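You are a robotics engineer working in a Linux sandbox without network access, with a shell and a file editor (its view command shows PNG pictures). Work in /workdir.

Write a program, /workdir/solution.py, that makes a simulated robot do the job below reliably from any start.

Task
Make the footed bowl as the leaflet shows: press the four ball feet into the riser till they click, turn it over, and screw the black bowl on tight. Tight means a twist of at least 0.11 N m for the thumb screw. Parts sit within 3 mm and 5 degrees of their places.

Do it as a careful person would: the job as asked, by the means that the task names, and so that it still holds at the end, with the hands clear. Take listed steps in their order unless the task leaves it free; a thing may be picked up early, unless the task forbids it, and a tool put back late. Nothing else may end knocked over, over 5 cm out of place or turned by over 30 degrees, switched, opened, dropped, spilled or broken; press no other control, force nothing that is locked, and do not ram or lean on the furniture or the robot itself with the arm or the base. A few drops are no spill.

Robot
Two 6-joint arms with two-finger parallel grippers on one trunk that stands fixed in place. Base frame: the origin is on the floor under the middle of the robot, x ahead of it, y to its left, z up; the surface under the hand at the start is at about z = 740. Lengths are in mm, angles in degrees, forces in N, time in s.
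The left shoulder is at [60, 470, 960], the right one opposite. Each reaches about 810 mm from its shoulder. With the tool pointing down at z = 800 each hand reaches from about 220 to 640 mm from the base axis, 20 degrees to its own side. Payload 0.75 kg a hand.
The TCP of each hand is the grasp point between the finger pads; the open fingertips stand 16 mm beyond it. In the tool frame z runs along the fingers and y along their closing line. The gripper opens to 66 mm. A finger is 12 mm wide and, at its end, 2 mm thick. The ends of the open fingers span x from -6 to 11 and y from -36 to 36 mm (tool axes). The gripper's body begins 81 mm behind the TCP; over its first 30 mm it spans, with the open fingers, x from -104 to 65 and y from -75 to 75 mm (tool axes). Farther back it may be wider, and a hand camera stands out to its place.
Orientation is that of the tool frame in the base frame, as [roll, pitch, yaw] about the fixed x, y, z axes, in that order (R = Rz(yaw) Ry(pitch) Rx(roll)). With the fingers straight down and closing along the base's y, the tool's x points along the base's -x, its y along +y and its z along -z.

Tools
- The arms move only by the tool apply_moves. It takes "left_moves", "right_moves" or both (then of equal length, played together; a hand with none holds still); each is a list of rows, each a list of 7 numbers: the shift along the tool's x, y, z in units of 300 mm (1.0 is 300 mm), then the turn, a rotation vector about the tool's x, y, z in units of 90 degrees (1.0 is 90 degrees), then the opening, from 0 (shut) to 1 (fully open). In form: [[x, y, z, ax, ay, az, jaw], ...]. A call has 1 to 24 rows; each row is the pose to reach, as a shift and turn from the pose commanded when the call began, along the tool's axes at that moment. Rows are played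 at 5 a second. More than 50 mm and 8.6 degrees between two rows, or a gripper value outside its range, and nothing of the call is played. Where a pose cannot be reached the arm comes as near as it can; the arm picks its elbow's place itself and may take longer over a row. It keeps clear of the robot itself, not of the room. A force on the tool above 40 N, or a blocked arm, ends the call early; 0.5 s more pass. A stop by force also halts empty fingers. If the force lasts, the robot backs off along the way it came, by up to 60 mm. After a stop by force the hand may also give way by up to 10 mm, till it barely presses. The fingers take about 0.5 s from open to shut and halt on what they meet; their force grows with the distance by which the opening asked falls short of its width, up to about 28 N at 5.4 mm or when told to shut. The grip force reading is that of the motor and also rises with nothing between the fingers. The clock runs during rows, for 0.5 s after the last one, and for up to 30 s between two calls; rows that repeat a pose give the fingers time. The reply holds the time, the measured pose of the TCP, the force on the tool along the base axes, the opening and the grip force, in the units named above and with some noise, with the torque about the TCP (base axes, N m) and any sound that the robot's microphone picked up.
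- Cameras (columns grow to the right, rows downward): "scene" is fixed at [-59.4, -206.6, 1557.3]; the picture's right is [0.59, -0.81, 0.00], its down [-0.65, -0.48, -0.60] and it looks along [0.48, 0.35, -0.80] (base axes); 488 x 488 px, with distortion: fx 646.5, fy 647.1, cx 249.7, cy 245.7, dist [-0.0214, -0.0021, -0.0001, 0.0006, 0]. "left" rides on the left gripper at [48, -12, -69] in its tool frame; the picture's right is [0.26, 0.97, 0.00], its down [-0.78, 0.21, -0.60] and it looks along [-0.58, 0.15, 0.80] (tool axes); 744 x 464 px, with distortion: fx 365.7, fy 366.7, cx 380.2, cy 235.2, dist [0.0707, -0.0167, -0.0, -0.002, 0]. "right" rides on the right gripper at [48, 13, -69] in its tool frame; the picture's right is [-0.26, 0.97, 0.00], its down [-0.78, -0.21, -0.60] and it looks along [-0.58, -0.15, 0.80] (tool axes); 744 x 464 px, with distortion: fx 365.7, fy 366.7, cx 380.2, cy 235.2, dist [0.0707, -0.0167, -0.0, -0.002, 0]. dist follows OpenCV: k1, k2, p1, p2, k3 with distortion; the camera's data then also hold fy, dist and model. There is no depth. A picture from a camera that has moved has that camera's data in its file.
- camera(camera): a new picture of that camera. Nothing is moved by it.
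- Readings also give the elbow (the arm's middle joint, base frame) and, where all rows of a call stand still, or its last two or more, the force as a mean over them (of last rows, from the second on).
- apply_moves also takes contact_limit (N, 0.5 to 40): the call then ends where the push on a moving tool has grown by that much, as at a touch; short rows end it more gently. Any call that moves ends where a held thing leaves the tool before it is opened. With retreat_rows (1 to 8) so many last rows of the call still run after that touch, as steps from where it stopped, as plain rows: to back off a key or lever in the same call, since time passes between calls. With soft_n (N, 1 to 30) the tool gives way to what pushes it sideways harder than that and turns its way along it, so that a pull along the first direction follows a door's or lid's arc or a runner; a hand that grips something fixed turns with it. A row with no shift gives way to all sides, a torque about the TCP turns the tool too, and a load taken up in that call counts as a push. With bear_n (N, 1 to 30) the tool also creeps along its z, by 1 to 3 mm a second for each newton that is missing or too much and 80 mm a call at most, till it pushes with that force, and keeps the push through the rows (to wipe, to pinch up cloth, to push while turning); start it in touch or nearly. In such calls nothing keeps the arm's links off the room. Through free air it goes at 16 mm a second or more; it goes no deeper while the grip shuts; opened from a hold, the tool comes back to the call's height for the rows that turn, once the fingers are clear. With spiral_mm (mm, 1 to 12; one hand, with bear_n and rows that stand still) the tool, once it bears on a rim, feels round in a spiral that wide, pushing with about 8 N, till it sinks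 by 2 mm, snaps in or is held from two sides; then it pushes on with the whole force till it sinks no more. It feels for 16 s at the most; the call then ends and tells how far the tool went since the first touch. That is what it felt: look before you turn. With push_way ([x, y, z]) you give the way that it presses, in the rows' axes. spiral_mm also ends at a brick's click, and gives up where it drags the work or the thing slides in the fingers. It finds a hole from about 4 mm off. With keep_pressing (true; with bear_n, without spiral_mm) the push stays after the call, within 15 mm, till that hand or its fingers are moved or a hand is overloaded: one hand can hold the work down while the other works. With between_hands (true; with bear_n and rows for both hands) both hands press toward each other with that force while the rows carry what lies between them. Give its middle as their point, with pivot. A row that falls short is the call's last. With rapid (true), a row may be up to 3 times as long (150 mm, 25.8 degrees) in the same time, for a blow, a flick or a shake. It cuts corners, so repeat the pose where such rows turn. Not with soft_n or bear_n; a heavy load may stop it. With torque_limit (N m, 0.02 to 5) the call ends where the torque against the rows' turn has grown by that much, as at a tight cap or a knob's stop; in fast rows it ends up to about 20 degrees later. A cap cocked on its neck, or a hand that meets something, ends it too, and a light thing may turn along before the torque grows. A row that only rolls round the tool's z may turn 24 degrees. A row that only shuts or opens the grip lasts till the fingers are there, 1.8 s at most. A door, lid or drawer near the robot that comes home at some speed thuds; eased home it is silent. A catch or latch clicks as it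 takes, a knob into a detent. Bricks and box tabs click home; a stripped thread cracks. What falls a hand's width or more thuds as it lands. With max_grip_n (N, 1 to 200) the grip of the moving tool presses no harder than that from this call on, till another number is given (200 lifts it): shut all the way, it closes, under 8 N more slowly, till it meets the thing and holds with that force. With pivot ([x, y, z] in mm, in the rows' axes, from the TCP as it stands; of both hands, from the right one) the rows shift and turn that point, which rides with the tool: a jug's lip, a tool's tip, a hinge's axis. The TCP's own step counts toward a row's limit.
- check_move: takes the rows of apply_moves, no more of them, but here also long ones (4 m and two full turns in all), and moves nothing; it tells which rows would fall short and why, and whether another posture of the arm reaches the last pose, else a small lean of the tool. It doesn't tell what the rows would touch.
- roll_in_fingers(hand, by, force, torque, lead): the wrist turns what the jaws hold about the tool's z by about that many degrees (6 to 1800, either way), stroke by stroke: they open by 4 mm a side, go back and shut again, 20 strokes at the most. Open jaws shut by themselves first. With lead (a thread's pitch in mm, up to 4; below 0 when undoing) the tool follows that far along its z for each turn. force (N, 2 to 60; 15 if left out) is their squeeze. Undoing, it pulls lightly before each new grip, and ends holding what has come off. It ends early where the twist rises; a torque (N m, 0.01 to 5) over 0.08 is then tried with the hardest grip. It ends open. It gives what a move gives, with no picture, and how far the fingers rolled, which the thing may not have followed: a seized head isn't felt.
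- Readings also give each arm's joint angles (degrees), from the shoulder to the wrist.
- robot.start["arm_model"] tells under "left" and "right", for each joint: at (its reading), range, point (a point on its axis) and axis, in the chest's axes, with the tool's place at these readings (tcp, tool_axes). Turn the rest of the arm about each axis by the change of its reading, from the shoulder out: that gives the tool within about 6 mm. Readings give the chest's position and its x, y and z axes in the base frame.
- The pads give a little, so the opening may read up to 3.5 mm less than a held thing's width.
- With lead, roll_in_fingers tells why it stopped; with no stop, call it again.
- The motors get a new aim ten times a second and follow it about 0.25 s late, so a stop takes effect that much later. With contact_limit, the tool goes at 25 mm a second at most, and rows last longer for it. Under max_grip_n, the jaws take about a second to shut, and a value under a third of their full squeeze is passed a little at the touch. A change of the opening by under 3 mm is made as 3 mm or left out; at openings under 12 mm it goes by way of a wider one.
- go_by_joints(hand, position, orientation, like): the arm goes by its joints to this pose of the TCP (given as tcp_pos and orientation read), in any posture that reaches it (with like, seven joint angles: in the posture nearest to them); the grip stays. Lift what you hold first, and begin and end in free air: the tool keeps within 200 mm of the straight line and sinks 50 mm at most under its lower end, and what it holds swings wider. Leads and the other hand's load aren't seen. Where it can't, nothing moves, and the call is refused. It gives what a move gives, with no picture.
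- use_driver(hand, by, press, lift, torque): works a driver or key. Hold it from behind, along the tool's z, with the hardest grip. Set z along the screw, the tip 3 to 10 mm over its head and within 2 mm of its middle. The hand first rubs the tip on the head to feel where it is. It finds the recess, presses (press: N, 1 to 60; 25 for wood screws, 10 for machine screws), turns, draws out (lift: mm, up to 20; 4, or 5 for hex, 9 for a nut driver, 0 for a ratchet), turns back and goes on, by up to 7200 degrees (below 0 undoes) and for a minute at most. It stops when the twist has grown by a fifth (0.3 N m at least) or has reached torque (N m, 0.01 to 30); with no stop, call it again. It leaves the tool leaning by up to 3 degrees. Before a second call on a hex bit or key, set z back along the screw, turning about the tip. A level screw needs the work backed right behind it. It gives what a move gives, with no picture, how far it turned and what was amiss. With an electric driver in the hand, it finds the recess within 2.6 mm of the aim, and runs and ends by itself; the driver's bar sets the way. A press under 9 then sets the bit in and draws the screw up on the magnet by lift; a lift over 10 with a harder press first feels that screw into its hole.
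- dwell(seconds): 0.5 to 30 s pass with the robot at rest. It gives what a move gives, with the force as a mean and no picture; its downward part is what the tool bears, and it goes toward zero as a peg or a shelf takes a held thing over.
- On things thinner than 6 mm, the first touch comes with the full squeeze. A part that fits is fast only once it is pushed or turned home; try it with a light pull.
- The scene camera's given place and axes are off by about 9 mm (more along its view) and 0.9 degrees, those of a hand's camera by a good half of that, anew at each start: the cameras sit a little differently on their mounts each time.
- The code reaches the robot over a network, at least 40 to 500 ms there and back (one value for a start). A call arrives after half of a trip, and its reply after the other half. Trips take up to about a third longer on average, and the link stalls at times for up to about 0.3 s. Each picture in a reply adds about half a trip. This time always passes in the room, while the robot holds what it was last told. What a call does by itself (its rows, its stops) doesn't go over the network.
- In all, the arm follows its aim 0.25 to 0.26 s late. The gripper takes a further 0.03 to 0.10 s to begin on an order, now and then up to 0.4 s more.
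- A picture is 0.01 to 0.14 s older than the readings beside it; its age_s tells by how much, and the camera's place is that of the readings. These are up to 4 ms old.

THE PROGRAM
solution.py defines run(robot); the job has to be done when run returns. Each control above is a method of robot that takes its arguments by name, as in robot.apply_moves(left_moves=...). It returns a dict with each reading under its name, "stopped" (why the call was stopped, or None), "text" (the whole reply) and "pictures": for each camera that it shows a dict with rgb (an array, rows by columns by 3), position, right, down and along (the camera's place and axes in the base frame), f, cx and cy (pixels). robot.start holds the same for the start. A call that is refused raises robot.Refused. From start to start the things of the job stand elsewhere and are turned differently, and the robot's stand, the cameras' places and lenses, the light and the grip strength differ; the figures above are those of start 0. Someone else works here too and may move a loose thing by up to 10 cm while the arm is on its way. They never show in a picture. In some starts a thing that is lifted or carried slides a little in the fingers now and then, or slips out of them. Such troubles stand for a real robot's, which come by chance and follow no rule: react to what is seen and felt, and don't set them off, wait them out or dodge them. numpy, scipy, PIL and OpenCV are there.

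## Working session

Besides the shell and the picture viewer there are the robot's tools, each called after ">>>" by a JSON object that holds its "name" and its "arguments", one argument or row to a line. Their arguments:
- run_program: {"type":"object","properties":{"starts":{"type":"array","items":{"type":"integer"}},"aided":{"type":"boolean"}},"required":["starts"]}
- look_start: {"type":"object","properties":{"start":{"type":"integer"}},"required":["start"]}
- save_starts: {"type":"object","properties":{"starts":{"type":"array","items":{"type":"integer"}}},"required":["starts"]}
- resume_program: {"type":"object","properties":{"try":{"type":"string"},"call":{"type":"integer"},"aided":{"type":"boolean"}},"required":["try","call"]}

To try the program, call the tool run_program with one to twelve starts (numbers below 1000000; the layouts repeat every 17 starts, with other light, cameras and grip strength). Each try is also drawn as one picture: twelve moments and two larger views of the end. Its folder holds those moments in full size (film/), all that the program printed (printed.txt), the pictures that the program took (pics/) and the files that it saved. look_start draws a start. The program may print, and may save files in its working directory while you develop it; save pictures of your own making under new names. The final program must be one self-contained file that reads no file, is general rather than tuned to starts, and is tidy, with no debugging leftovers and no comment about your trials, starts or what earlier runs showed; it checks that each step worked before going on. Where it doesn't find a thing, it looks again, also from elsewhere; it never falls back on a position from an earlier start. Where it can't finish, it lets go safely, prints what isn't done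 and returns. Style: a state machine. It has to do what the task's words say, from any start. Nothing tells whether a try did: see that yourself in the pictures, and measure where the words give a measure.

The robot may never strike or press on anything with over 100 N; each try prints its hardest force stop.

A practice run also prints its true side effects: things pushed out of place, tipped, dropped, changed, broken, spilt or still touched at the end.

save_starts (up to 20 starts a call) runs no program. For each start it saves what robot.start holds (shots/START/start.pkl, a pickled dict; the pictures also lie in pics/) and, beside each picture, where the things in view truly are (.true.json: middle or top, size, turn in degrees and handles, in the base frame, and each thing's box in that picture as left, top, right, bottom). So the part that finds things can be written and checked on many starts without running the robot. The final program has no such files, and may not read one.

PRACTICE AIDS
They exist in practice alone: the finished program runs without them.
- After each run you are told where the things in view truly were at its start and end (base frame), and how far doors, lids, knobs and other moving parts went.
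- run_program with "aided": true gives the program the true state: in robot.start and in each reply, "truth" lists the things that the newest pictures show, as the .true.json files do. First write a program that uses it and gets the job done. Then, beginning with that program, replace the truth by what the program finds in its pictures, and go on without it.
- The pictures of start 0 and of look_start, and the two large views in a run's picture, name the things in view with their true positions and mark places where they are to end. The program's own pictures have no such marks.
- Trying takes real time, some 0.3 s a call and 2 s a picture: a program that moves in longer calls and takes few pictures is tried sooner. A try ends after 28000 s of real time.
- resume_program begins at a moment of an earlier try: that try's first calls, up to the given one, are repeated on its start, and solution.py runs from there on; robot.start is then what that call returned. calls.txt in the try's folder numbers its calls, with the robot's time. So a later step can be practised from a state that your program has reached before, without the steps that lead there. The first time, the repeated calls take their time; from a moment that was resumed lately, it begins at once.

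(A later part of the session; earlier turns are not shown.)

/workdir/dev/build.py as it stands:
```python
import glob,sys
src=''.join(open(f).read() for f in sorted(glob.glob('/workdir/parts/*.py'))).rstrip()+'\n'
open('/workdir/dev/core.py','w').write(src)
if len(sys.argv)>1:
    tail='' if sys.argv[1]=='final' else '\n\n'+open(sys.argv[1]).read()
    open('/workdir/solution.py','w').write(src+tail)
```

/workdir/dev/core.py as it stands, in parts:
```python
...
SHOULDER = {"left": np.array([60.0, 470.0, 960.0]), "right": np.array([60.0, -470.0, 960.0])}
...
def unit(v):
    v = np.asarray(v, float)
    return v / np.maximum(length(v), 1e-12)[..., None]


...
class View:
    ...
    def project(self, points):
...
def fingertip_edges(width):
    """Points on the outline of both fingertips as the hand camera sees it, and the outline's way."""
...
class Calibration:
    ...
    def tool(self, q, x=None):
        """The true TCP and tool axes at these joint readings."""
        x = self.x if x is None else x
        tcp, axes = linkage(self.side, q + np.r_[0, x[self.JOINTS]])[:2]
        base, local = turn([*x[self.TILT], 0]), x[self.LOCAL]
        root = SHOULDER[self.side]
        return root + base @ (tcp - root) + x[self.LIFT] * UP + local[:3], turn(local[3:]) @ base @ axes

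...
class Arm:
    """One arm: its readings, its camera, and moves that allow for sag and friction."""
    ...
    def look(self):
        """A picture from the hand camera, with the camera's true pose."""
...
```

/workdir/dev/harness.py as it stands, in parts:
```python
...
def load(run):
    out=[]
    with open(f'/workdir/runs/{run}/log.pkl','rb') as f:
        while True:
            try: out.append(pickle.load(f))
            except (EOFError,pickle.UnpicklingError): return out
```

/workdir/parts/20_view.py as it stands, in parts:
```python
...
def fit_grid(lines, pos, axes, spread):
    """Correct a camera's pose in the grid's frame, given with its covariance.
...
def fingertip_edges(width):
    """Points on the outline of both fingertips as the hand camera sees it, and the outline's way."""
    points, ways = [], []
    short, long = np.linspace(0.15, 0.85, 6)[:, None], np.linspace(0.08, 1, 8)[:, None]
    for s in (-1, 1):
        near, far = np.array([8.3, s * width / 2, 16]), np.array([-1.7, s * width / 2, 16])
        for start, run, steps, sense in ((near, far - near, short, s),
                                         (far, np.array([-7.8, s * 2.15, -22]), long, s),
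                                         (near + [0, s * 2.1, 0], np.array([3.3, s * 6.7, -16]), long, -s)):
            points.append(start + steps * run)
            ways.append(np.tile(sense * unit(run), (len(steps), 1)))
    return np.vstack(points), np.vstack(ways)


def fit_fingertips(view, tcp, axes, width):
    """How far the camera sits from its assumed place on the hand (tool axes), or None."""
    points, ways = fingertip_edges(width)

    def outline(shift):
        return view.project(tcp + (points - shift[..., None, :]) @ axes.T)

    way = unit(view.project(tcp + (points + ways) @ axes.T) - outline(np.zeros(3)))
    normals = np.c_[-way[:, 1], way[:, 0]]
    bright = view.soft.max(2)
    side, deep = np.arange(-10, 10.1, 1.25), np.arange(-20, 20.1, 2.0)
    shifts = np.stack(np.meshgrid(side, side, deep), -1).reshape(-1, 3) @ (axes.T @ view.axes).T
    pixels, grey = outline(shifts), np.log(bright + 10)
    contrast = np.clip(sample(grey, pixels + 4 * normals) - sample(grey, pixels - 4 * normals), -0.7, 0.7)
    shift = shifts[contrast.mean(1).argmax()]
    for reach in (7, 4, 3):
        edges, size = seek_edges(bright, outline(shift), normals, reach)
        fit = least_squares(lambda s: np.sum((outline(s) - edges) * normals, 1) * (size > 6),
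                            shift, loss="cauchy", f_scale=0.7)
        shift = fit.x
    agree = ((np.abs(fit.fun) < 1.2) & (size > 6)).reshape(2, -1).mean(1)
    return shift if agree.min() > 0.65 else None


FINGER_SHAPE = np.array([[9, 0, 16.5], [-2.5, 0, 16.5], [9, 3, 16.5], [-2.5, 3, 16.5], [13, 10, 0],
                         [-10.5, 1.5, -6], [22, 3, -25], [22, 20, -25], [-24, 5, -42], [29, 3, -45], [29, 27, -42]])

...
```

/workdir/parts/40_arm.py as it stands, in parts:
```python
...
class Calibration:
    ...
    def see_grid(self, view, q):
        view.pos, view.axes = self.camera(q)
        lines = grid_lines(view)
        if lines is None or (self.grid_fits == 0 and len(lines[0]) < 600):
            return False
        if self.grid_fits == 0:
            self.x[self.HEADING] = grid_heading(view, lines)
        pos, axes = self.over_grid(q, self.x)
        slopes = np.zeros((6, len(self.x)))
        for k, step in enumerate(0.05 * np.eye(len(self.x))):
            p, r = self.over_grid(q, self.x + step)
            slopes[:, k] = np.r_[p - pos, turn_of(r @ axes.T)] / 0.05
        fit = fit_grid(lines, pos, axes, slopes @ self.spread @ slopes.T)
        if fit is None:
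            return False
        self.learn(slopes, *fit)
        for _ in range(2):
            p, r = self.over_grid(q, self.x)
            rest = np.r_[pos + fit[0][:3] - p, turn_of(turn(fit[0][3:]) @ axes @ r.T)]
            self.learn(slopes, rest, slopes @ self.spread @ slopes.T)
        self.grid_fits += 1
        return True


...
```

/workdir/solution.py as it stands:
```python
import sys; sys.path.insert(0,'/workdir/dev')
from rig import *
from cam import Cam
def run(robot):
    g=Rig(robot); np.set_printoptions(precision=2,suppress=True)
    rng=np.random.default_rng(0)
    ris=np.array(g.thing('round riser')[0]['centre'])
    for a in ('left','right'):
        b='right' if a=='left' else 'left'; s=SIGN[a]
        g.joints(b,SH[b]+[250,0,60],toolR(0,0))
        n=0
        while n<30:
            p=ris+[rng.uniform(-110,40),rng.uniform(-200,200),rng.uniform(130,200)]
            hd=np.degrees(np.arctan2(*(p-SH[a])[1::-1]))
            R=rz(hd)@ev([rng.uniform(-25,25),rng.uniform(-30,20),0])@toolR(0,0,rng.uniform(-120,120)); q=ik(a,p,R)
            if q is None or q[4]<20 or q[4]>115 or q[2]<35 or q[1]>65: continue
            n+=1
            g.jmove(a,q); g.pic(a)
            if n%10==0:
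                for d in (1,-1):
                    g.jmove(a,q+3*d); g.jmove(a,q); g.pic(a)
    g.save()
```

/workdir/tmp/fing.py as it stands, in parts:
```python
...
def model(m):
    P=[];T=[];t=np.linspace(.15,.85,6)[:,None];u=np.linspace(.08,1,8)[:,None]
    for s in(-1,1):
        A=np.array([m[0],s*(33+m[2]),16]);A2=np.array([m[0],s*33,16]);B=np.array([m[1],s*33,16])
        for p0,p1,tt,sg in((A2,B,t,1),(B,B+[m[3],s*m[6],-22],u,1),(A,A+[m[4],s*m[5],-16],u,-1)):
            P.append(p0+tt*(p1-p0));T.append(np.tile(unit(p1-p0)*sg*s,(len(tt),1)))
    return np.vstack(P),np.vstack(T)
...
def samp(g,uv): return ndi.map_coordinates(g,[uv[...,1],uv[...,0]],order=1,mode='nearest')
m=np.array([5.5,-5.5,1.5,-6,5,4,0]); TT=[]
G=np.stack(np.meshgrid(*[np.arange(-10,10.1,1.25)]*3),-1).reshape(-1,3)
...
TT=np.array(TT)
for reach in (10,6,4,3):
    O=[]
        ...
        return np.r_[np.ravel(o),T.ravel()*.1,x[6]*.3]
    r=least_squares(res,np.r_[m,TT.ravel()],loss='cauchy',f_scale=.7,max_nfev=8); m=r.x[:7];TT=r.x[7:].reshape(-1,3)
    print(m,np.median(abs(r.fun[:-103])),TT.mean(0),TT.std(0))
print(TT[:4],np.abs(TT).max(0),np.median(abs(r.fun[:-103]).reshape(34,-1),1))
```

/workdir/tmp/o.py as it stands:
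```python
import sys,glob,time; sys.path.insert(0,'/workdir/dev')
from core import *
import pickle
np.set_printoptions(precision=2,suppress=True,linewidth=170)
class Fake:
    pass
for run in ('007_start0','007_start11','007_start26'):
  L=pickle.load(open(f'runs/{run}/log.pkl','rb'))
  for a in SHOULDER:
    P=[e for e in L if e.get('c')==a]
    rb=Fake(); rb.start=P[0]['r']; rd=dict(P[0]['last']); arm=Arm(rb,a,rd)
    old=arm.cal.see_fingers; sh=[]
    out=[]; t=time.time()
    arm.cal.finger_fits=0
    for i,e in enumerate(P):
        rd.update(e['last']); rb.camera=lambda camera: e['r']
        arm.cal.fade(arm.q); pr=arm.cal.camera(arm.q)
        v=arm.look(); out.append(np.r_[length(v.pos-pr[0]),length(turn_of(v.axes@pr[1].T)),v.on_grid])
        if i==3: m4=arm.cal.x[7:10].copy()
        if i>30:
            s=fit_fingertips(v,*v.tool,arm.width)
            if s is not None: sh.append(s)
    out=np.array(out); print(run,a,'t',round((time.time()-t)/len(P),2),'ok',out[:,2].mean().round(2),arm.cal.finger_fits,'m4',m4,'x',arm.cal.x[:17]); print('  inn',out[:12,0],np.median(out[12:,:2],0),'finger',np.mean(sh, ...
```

```bash
cd /workdir; cat > tmp/o3.py <<'E'
import sys,glob,time; sys.path.insert(0,'/workdir/dev')
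import core
from core import *
import pickle
np.set_printoptions(precision=2,suppress=True,linewidth=170)
class Fake: pass
f0=core.fit_grid
def fg(lines,pos,axes,spread):
    r=f0(lines,pos,axes,spread); print('  n',len(lines[0]),'prior',np.sqrt(np.diag(spread)),r and (r[0],np.sqrt(np.diag(r[1])))); return r
core.fit_grid=fg
L=pickle.load(open(f'runs/007_start0/log.pkl','rb')); a='left'
P=[e for e in L if e.get('c')==a]
rb=Fake(); rb.start=P[0]['r']; rd=dict(P[0]['last']); arm=Arm(rb,a,rd)
for i,e in enumerate(P[:6]):
    rd.update(e['last']); rb.camera=lambda camera: e['r']
    v=arm.look(); print(arm.cal.x[:17])
core.fit_grid=f0
L=pickle.load(open(f'runs/007_start11/log.pkl','rb')); a='left'
P=[e for e in L if e.get('c')==a]
rb=Fake(); rb.start=P[0]['r']; rd=dict(P[0]['last']); arm=Arm(rb,a,rd)
for i,e in enumerate(P[:12]):
    rd.update(e['last']); rb.camera=lambda camera: e['r']
    v=arm.look()
im=v.rgb.astype(np.uint8)[:,:,::-1].copy(); im=cv2.resize(im,None,fx=2,fy=2)
for u in v.project(v.tool[0]+fingertip_edges(66)[0]@v.tool[1].T): cv2.circle(im,tuple(((u+.5)*2).astype(int)),1,(0,0,255),-1)
cs,_=cv2.findContours(v.fingers.astype(np.uint8),0,1); cv2.drawContours(im,[c*2 for c in cs],-1,(255,0,0),1)
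cv2.imwrite('tmp/a.png',im)
E
python3 tmp/o3.py
```

```text
  n 2860 prior [31.19 31.    8.83  3.2   3.09  4.29] (array([ 6.97, -0.82,  2.86, -4.19,  0.49, -0.26]), array([0.7 , 0.8 , 0.6 , 0.21, 0.12, 0.08]))
[-0.15 -0.14  2.38 -2.9   0.25 -0.11  0.02  1.77  0.22 -3.72  0.01  0.11 -0.01  3.98 -7.66 -8.13 -0.02]
  n 2167 prior [3.88 2.1  1.76 1.25 1.49 0.62] (array([-10.84,  -1.03,  -1.19,  -0.96,  -0.55,   0.29]), array([0.62, 0.68, 0.45, 0.19, 0.12, 0.07]))
[-0.09 -0.29  2.5  -3.33  2.29 -0.22  0.19  0.36 -0.66 -3.09 -1.   -0.83 -0.06  6.32  2.21 -6.88 -0.17]
  n 2350 prior [1.29 1.05 0.96 0.22 0.23 0.17] (array([-2.83,  4.8 ,  1.52, -0.  ,  0.37,  0.32]), array([0.51, 0.44, 0.34, 0.08, 0.13, 0.05]))
[  0.18  -1.2    2.97  -2.99   3.34  -0.01   0.24   0.39   0.95  -3.25  -1.35  -0.84  -0.06   7.42   4.5  -10.49   0.05]
  n 2016 prior [1.67 0.94 1.26 0.24 0.24 0.15] (array([-6.06,  1.53, -0.39, -0.73,  0.  ,  0.29]), array([0.81, 0.61, 0.5 , 0.11, 0.16, 0.05]))
[  0.29  -0.55   2.94  -3.17   2.1   -0.36  -0.3    1.01   0.1   -3.16  -0.79  -0.56  -0.02   6.03   2.26 -10.17  -0.8 ]
  n 1765 prior [0.98 0.96 0.87 0.24 0.19 0.17] (array([1.86, 3.21, 0.3 , 1.23, 0.07, 0.5 ]), array([0.64, 0.69, 0.55, 0.18, 0.13, 0.08]))
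[ -0.16  -0.5    3.37  -2.77   1.28   0.11  -0.7    1.54  -0.71  -3.39  -0.46  -0.25   0.01   5.25  -1.31 -11.15  -3.34]
  n 2225 prior [0.99 0.89 0.79 0.21 0.2  0.16] None
[ -0.16  -0.5    3.37  -2.77   1.28   0.11  -0.7    1.54  -0.71  -3.39  -0.46  -0.25   0.01   5.25  -1.31 -11.15  -3.34]
```

View /workdir/tmp/a.png

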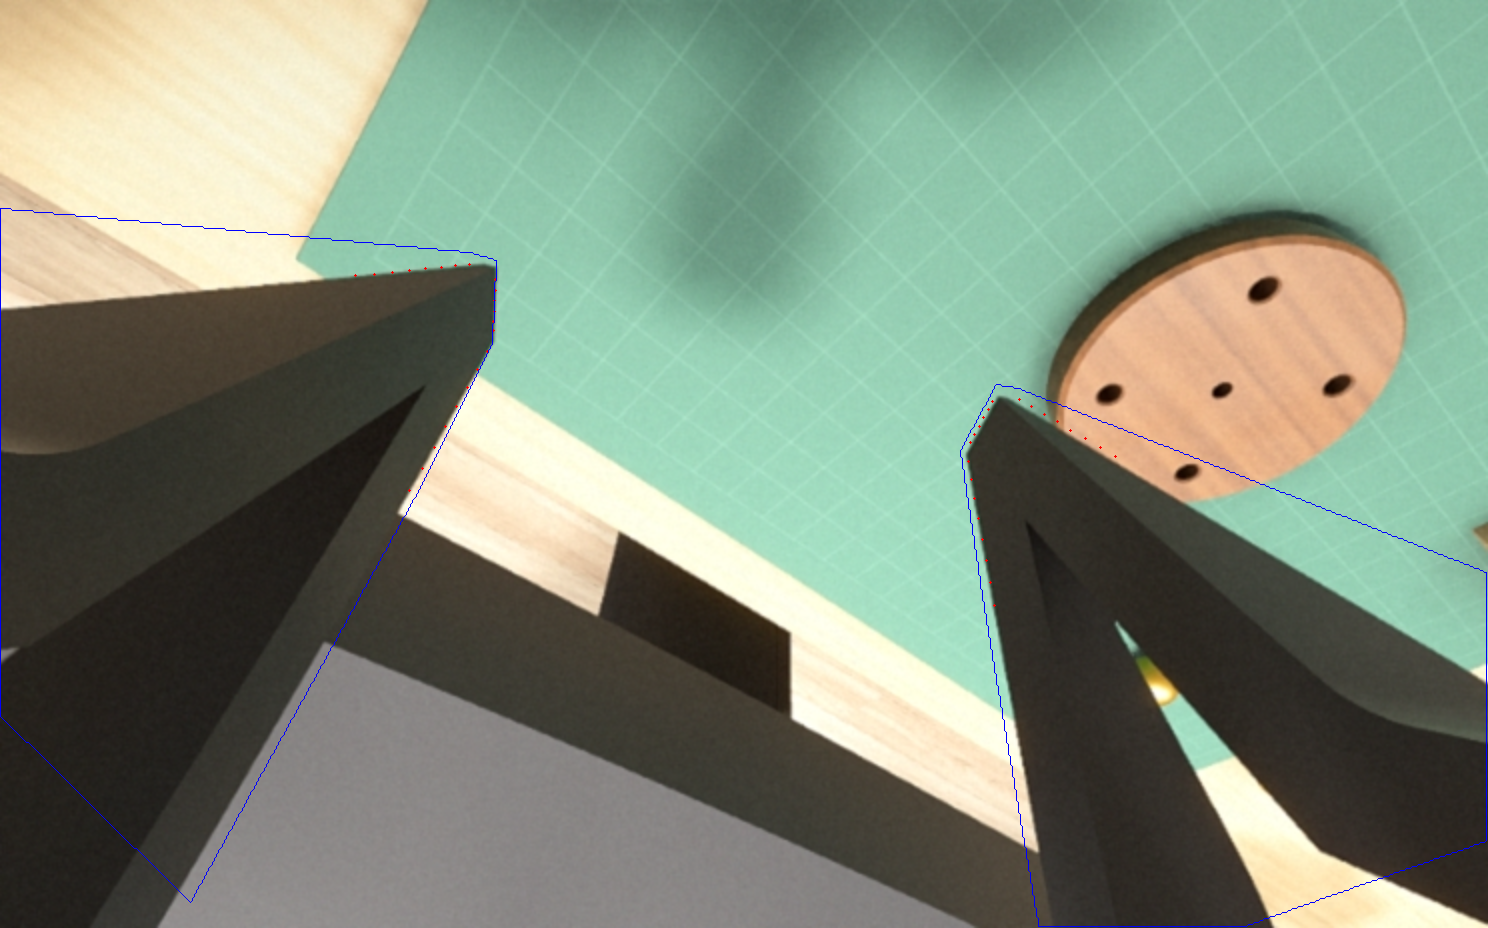

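```bash
cd /workdir; python3 - <<'E'
s=open('parts/40_arm.py').read()
s=s.replace("""        fit = fit_grid(lines, pos, axes, slopes @ self.spread @ slopes.T)
""","""        if self.grid_fits < 3 or np.diag(slopes @ self.spread @ slopes.T)[:2].max() > 2.0 ** 2:
            self.spread[self.ORIGIN, self.ORIGIN] += 30.0 ** 2 * np.eye(2)
        fit = fit_grid(lines, pos, axes, slopes @ self.spread @ slopes.T)
""")
open('parts/40_arm.py','w').write(s)
s=open('tmp/fing.py').read()
s=s.replace("m=np.array([5.5,-5.5,1.5,-6,5,4,0])","m=np.array([8.3,-1.7,2.0,-7.8,4.5,3.5,2.1,8.3])").replace("A=np.array([m[0],s*(33+m[2]),16])","A=np.array([m[7],s*(33+m[2]),16])").replace("x[7:]","x[8:]").replace("x[:7]","x[:8]").replace("-103","-103").replace("for reach in (10,6,4,3)","for reach in (12,10,8,6,4,3)").replace("loss='cauchy',f_scale=.7","loss='cauchy',f_scale=reach/5")
s=s.replace("print(TT[:4]","print(np.median(r.fun[:-103].reshape(17,2,-1),0));print(TT[:4]")
open('tmp/fing.py','w').write(s)
E
python3 tmp/fing.py | tail -n +3
```

```text
[ 8.33 -1.78  3.02 -7.89  3.75  5.34  2.17  7.96] 0.3716189330026884 [-0.1   0.19  0.  ] [4.08 2.64 5.47]
[20.56 -1.66  2.85 -7.92  3.34  6.55  2.2   8.12] 0.3462184051876333 [ 0.05  0.2  -0.05] [4.1  2.63 5.55]
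[-29.27  -1.62   2.82  -7.95   3.34   6.61   2.21   8.12] 0.24660097366668282 [ 0.07  0.2  -0.12] [4.09 2.63 5.59]
[-145.33   -1.64    3.03   -8.01    3.38    6.51    2.25    8.15] 0.16394883789866666 [0.13 0.21 0.  ] [4.15 2.62 5.95]
[-143.2    -1.55    2.98   -8.      3.38    6.5     2.24    8.32] 0.1433357464954063 [0.26 0.22 0.09] [4.19 2.62 6.07]
[-105.81   -1.44    2.95   -8.07    3.41    6.43    2.27    8.53] 0.14684961418754616 [0.4  0.22 0.25] [4.18 2.62 6.06]
[[ 0.    0.    0.    0.    0.    0.   -0.02  0.01  0.2   0.   -0.   -0.01 -0.05 -0.06 -0.03  0.02 -0.12 -0.12  0.08  0.2  -0.04 -0.12  0.    0.    0.    0.    0.
   0.    0.   -0.06 -0.01 -0.01 -0.02  0.    0.   -0.01  0.04  0.02  0.    0.    0.    0.    0.    0.  ]
 [ 0.    0.    0.    0.    0.    0.   -0.02 -0.06 -0.    0.    0.04  0.07 -0.11  0.09 -0.03  0.02  0.03  0.    0.   -0.03  0.07  0.11  0.    0.    0.    0.    0.
   0.   -0.02 -0.   -0.01  0.04 -0.04  0.1   0.02 -0.09 -0.07  0.02 -0.07 -0.15 -0.05 -0.01 -0.04  0.17]]
[[ 2.04  0.88 -3.3 ]
 [-3.74  0.97 10.9 ]
 [-2.16  1.84 -5.41]
 [ 4.18 -4.02  4.22]] [11.15  6.12 18.8 ] [0.27 0.05 0.09 0.16 0.23 0.14 0.03 0.26 0.   0.1  0.05 0.23 0.06 0.18 0.21 0.15 0.25 0.05 0.12 0.25 0.15 0.19 0.12 0.12 0.35 0.05 0.06 0.23 0.2  0.08 0.09 0.15 0.2
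 0.21]
```

```bash
cd /workdir; python3 - <<'E'
s=open('parts/20_view.py').read()
a=s.index("    short, long = np"); b=s.index("    return np.vstack(points), np.vstack(ways)")
s=s[:a]+"""    for s in (-1, 1):
        corner = np.array([-1.2, s * width / 2, 16])
        for run, steps, sense in (([10, 0, 0], np.linspace(0.15, 0.8, 8), -s),
                                  ([-7.95, s * 2.2, -22], np.linspace(0.06, 0.8, 10), s)):
            points.append(corner + np.outer(steps, run))
            ways.append(np.tile(sense * unit(run), (len(steps), 1)))
"""+s[b:]
s=s.replace("agree.min() > 0.65","agree.min() > 0.8")
s=s.replace("""FINGER_SHAPE = np.array([[9, 0, 16.5], [-2.5, 0, 16.5], [9, 3, 16.5], [-2.5, 3, 16.5], [13, 10, 0],
                         [-10.5, 1.5, -6], [22, 3, -25], [22, 20, -25], [-24, 5, -42], [29, 3, -45], [29, 27, -42]])""",
"""FINGER_SHAPE = np.array([[9.3, -0.3, 16.5], [-1.8, -0.3, 16.5], [9.3, 2, 16.5], [-10, 1.7, -6], [19, 14, -22],
                         [-24, 5, -42], [27, 3, -45], [26, 22, -42]])""")
open('parts/20_view.py','w').write(s)
E
python3 dev/build.py; python3 tmp/o.py 2>&1 | head -20; cat > tmp/o3.py <<'E'
import sys,glob,time; sys.path.insert(0,'/workdir/dev')
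from core import *
import pickle
np.set_printoptions(precision=1,suppress=True,linewidth=170)
class Fake: pass
ims=[];S=[]
for s in range(17):
    d=pickle.load(open(f'shots/{s}/start.pkl','rb'))
    for a in SHOULDER:
        rb=Fake(); rb.start=d; arm=Arm(rb,a,d); rb.camera=lambda camera: d
        v=arm.look(); S.append((arm.cal.finger_fits,int(v.on_grid)))
        if s in(2,7):
            im=v.rgb.astype(np.uint8)[:,:,::-1].copy()
            cs,_=cv2.findContours(v.fingers.astype(np.uint8),0,1); cv2.drawContours(im,cs,-1,(255,0,0),1); ims.append(im)
print(np.array(S).T)
cv2.imwrite('tmp/a.png',np.vstack([np.hstack(ims[:2]),np.hstack(ims[2:])]))
E
python3 tmp/o3.py
```

```text
007_start0 left t 0.06 ok 1.0 4 m4 [ 2.23  0.22 -3.97] x [ -0.19  -0.37   1.39  -3.47  -3.12  -0.3    0.52   2.17   0.74  -3.95   0.61   0.27   0.08   0.1    6.12 -11.52  -0.06]
  inn [13.86  2.15  1.18  0.97  1.21  0.76  0.23  0.66  0.47  1.11  0.62  0.83] [0.68 0.1 ] finger [ 0.06 -0.39 -0.11] [0.02 0.01 0.03]
007_start0 right t 0.06 ok 1.0 4 m4 [-4.38  0.43 10.38] x [  0.14   0.18  -0.96  -0.79   1.65  -0.04  -0.23  -4.36   0.6   10.4    0.09  -0.28   0.05   0.37   2.26 -10.79  -0.09]
  inn [11.6   1.23  1.56  1.17  1.26  0.56  0.27  0.56  1.    0.9   0.72  1.04] [0.79 0.13] finger [ 0.03 -0.27 -0.05] [0.02 0.   0.03]
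007_start11 left t 0.06 ok 1.0 4 m4 [ 2.24  1.82 -0.61] x [-0.31 -0.   -2.82  0.94  0.51  0.16  0.32  1.9   1.84 -0.77  0.18 -0.65 -0.01  0.43  2.79 14.17 -0.1 ]
  inn [5.52 1.89 0.43 0.48 0.47 0.55 0.32 0.52 0.66 0.28 0.6  0.93] [0.54 0.1 ] finger [ 0.36 -0.02  0.05] [0.02 0.01 0.02]
007_start11 right t 0.06 ok 1.0 4 m4 [-1.81  1.62  3.95] x [-0.35 -0.32  2.91 -0.49 -1.49  0.37  0.57 -1.82  1.67  4.03  0.28  0.42 -0.05  0.58 -5.79 14.07 -0.73]
  inn [7.98 0.92 1.57 0.56 0.56 1.31 0.81 0.18 0.52 0.27 0.61 0.78] [0.6 0.1] finger [0.03 0.22 0.14] [0.01 0.   0.02]
007_start26 left t 0.06 ok 1.0 4 m4 [ 2.64  2.07 -8.55] x [-0.11 -0.08 -1.36  2.02  2.14  0.17  0.23  2.75  2.38 -8.47 -0.04 -0.55 -0.06 -0.31  5.12 21.28 -0.03]
  inn [8.46 4.39 2.32 0.68 0.65 1.09 0.39 0.62 0.8  0.72 1.03 0.96] [0.72 0.3 ] finger [-0.04 -0.35 -0.16] [0.02 0.   0.01]
007_start26 right t 0.06 ok 1.0 4 m4 [ 5.18  1.43 -2.39] x [ 0.06 -0.77  1.08 -3.47 -3.56  0.1   0.34  5.16  1.5  -2.72 -0.24  0.28 -0.1  -0.54  2.38 21.54 -0.9 ]
  inn [9.11 4.84 2.65 0.33 0.76 0.76 1.24 0.53 0.61 0.99 0.54 1.01] [0.8  0.18] finger [ 0.24 -0.4   0.14] [0.01 0.   0.03]
[[1 1 1 1 0 1 1 1 0 1 1 1 1 1 0 1 1 1 1 1 1 1 1 1 0 1 0 1 1 1 0 1 0 0]
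 [1 1 1 1 1 1 1 1 1 1 1 1 1 1 1 1 1 1 1 1 1 1 1 1 1 1 1 1 1 1 1 1 1 1]]
```

View /workdir/tmp/a.png

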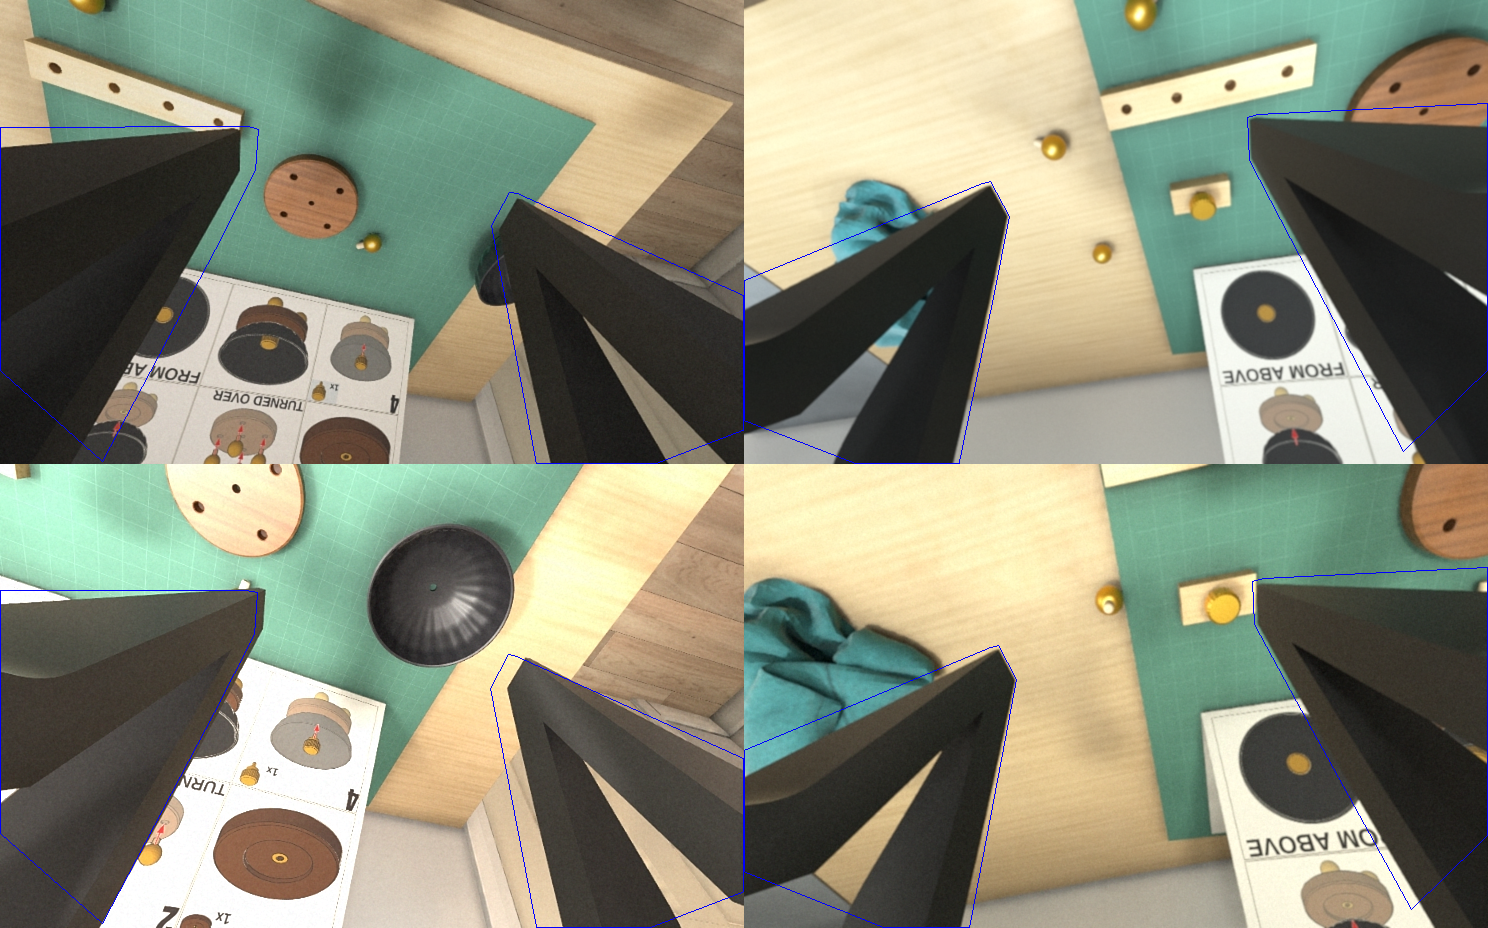

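```bash
cd /workdir; ls parts dev runs; cat parts/10_base.py
```

```text
dev:
__pycache__
build.py
cam.py
core.py
harness.py
kin.py
mont.py
rig.py
truecam.py

parts:
10_base.py
20_view.py
40_arm.py

runs:
002_start1
003_start0
004_start0
005_start1
006_start0
006_start11
007_start0
007_start11
007_start26
"""Build the footed bowl: feet into the riser, riser turned over, bowl screwed on.

Lengths are in mm and angles in degrees.  The hand cameras are calibrated on the
grid of the cutting mat and on the fingertips while the job runs, and every
grasp and fit is aimed by a fresh picture.
"""
from dataclasses import dataclass

import cv2
import numpy as np
from scipy import ndimage
from scipy.optimize import least_squares
from scipy.spatial.transform import Rotation

# ---------------------------------------------------------------- dimensions

TABLE_Z = 740.0
MAT_Z = 749.0
GRID_PITCH = 20.0
BALL_R = 12.5
PIN_R = 4.0
PIN_END = 21.5                  # from the ball's middle to the end of its pin
RISER_R = 55.0
RISER_H = 18.0
SOCKET_RING = 38.0
SOCKET_R = 4.25
BORE_R = 3.25

SHOULDER = {"left": np.array([60.0, 470.0, 960.0]), "right": np.array([60.0, -470.0, 960.0])}
HANDED = {"left": -1.0, "right": 1.0}
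UPPER_ARM = np.array([60.0, 0.0, 300.0])
FOREARM = 299.7
HAND = 199.7
JOINT_LOW = np.array([-170.0, -100.0, 22.0, -170.0, -100.0, -170.0])
JOINT_HIGH = np.array([170.0, 66.0, 172.0, 170.0, 121.0, 170.0])
FULL_OPEN = 66.0
UP = np.array([0.0, 0.0, 1.0])


class Setback(Exception):
    """A step did not work; it may be tried again."""


# ------------------------------------------------------------------ geometry

def rot_x(angle):
    c, s = np.cos(np.radians(angle)), np.sin(np.radians(angle))
    return np.array([[1, 0, 0], [0, c, -s], [0, s, c]])


def rot_y(angle):
    c, s = np.cos(np.radians(angle)), np.sin(np.radians(angle))
    return np.array([[c, 0, s], [0, 1, 0], [-s, 0, c]])


def rot_z(angle):
    c, s = np.cos(np.radians(angle)), np.sin(np.radians(angle))
    return np.array([[c, -s, 0], [s, c, 0], [0, 0, 1]])


def turn(vector):
    """The rotation matrix of a rotation vector."""
    return cv2.Rodrigues(np.radians(np.asarray(vector, float)))[0]


def turn_of(matrix):
    """The rotation vector of a rotation matrix."""
    return Rotation.from_matrix(matrix).as_rotvec(degrees=True)


def length(v):
    return np.linalg.norm(v, axis=-1)


def unit(v):
    v = np.asarray(v, float)
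    return v / np.maximum(length(v), 1e-12)[..., None]


def angle_between(a, b):
    return np.degrees(np.arccos(np.clip(np.sum(unit(a) * unit(b), -1), -1, 1)))


def swing(a, b):
    """The smallest rotation that takes direction a to direction b."""
    return turn(unit(np.cross(a, b)) * angle_between(a, b))


def bearing(v):
    return np.degrees(np.arctan2(v[1], v[0]))


def level(heading):
    """The level unit vector(s) with that heading."""
    a = np.radians(heading)
    return np.stack([np.cos(a), np.sin(a), np.zeros_like(a)], -1)


def at_height(point, z):
    return np.array([point[0], point[1], z], float)


def across(axis):
    """Two unit vectors at right angles to an axis and to each other."""
    u = unit(np.cross(axis, [1.0, 0, 0] if abs(axis[0]) < 0.8 else [0, 1.0, 0]))
    return u, np.cross(axis, u)


def ring(axis, count):
    """Unit vectors evenly spread round an axis."""
    u, v = across(unit(axis))
    a = np.arange(count)[:, None] * 2 * np.pi / count
    return np.cos(a) * u + np.sin(a) * v


def tool_axes(heading, lean=0.0, roll=0.0):
    """Fingers down, leaning toward the heading; with no roll the camera is on the low side."""
    return rot_z(heading) @ rot_y(180 - lean) @ rot_z(roll)


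# ---------------------------------------------------------------- kinematics

def linkage(side, q):
    """TCP, tool axes, elbow and wrist for six joint angles."""
    s = HANDED[side]
    waist = rot_z(s * q[0])
    elbow = SHOULDER[side] + waist @ rot_y(q[1]) @ UPPER_ARM
    fore = waist @ rot_y(q[1] + q[2] - 90)
    wrist = elbow + FOREARM * fore[:, 0]
    axes = fore @ rot_x(s * q[3]) @ rot_y(q[4]) @ rot_x(s * q[5]) @ rot_y(90)
    return wrist + HAND * axes[:, 2], axes, elbow, wrist


def jacobian(side, q):
    """Shift (mm) and turn (degrees) of the TCP for a degree of each joint."""
    s = HANDED[side]
    tcp, axes, elbow, wrist = linkage(side, q)
    waist = rot_z(s * q[0])
    fore = waist @ rot_y(q[1] + q[2] - 90) @ rot_x(s * q[3])
    hinges = np.array([s * UP, waist[:, 1], waist[:, 1], s * fore[:, 0], fore[:, 1], s * axes[:, 2]])
    points = np.array([SHOULDER[side], SHOULDER[side], elbow, wrist, wrist, wrist])
    return np.vstack([np.radians(np.cross(hinges, tcp - points).T), hinges.T])


def postures(side, tcp, axes):
    """The elbow-up joint angles, wrist bent either way, that reach a pose."""
    s = HANDED[side]
    wrist = tcp - HAND * axes[:, 2] - SHOULDER[side]
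    upper, span = length(UPPER_ARM), length(wrist)
    if not 60 < span < upper + FOREARM:
        return []
    offset = np.degrees(np.arctan2(UPPER_ARM[0], UPPER_ARM[2]))
    lift = np.arccos((upper ** 2 + span ** 2 - FOREARM ** 2) / (2 * upper * span))
    fold = np.arccos((upper ** 2 + FOREARM ** 2 - span ** 2) / (2 * upper * FOREARM))
    heading = bearing(wrist)
    q2 = np.degrees(np.arctan2(length(wrist[:2]), wrist[2]) - lift) - offset
    q3 = 180 - np.degrees(fold) + offset
    m = (rot_z(heading) @ rot_y(q2 + q3 - 90)).T @ axes @ rot_y(-90)
    return [np.array([s * heading, q2, q3,
                      s * np.degrees(np.arctan2(b * m[1, 0], -b * m[2, 0])),
                      b * np.degrees(np.arccos(np.clip(m[0, 0], -1, 1))),
                      s * np.degrees(np.arctan2(b * m[0, 1], b * m[0, 2]))]) for b in (1, -1)]


def joints_at(side, tcp, axes, near):
    """The joint angles of a pose that lies close to that of the angles `near`."""
    weight = np.array([1, 1, 1, 3, 3, 3.0])
    q = np.array(near, float)
    for _ in range(3):
        p, r = linkage(side, q)[:2]
        miss = np.r_[tcp - p, turn_of(axes @ r.T)] * weight
        j = jacobian(side, q) * weight[:, None]
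        q += np.linalg.solve(j.T @ j + 0.01 * np.eye(6), j.T @ miss)
    return q
```

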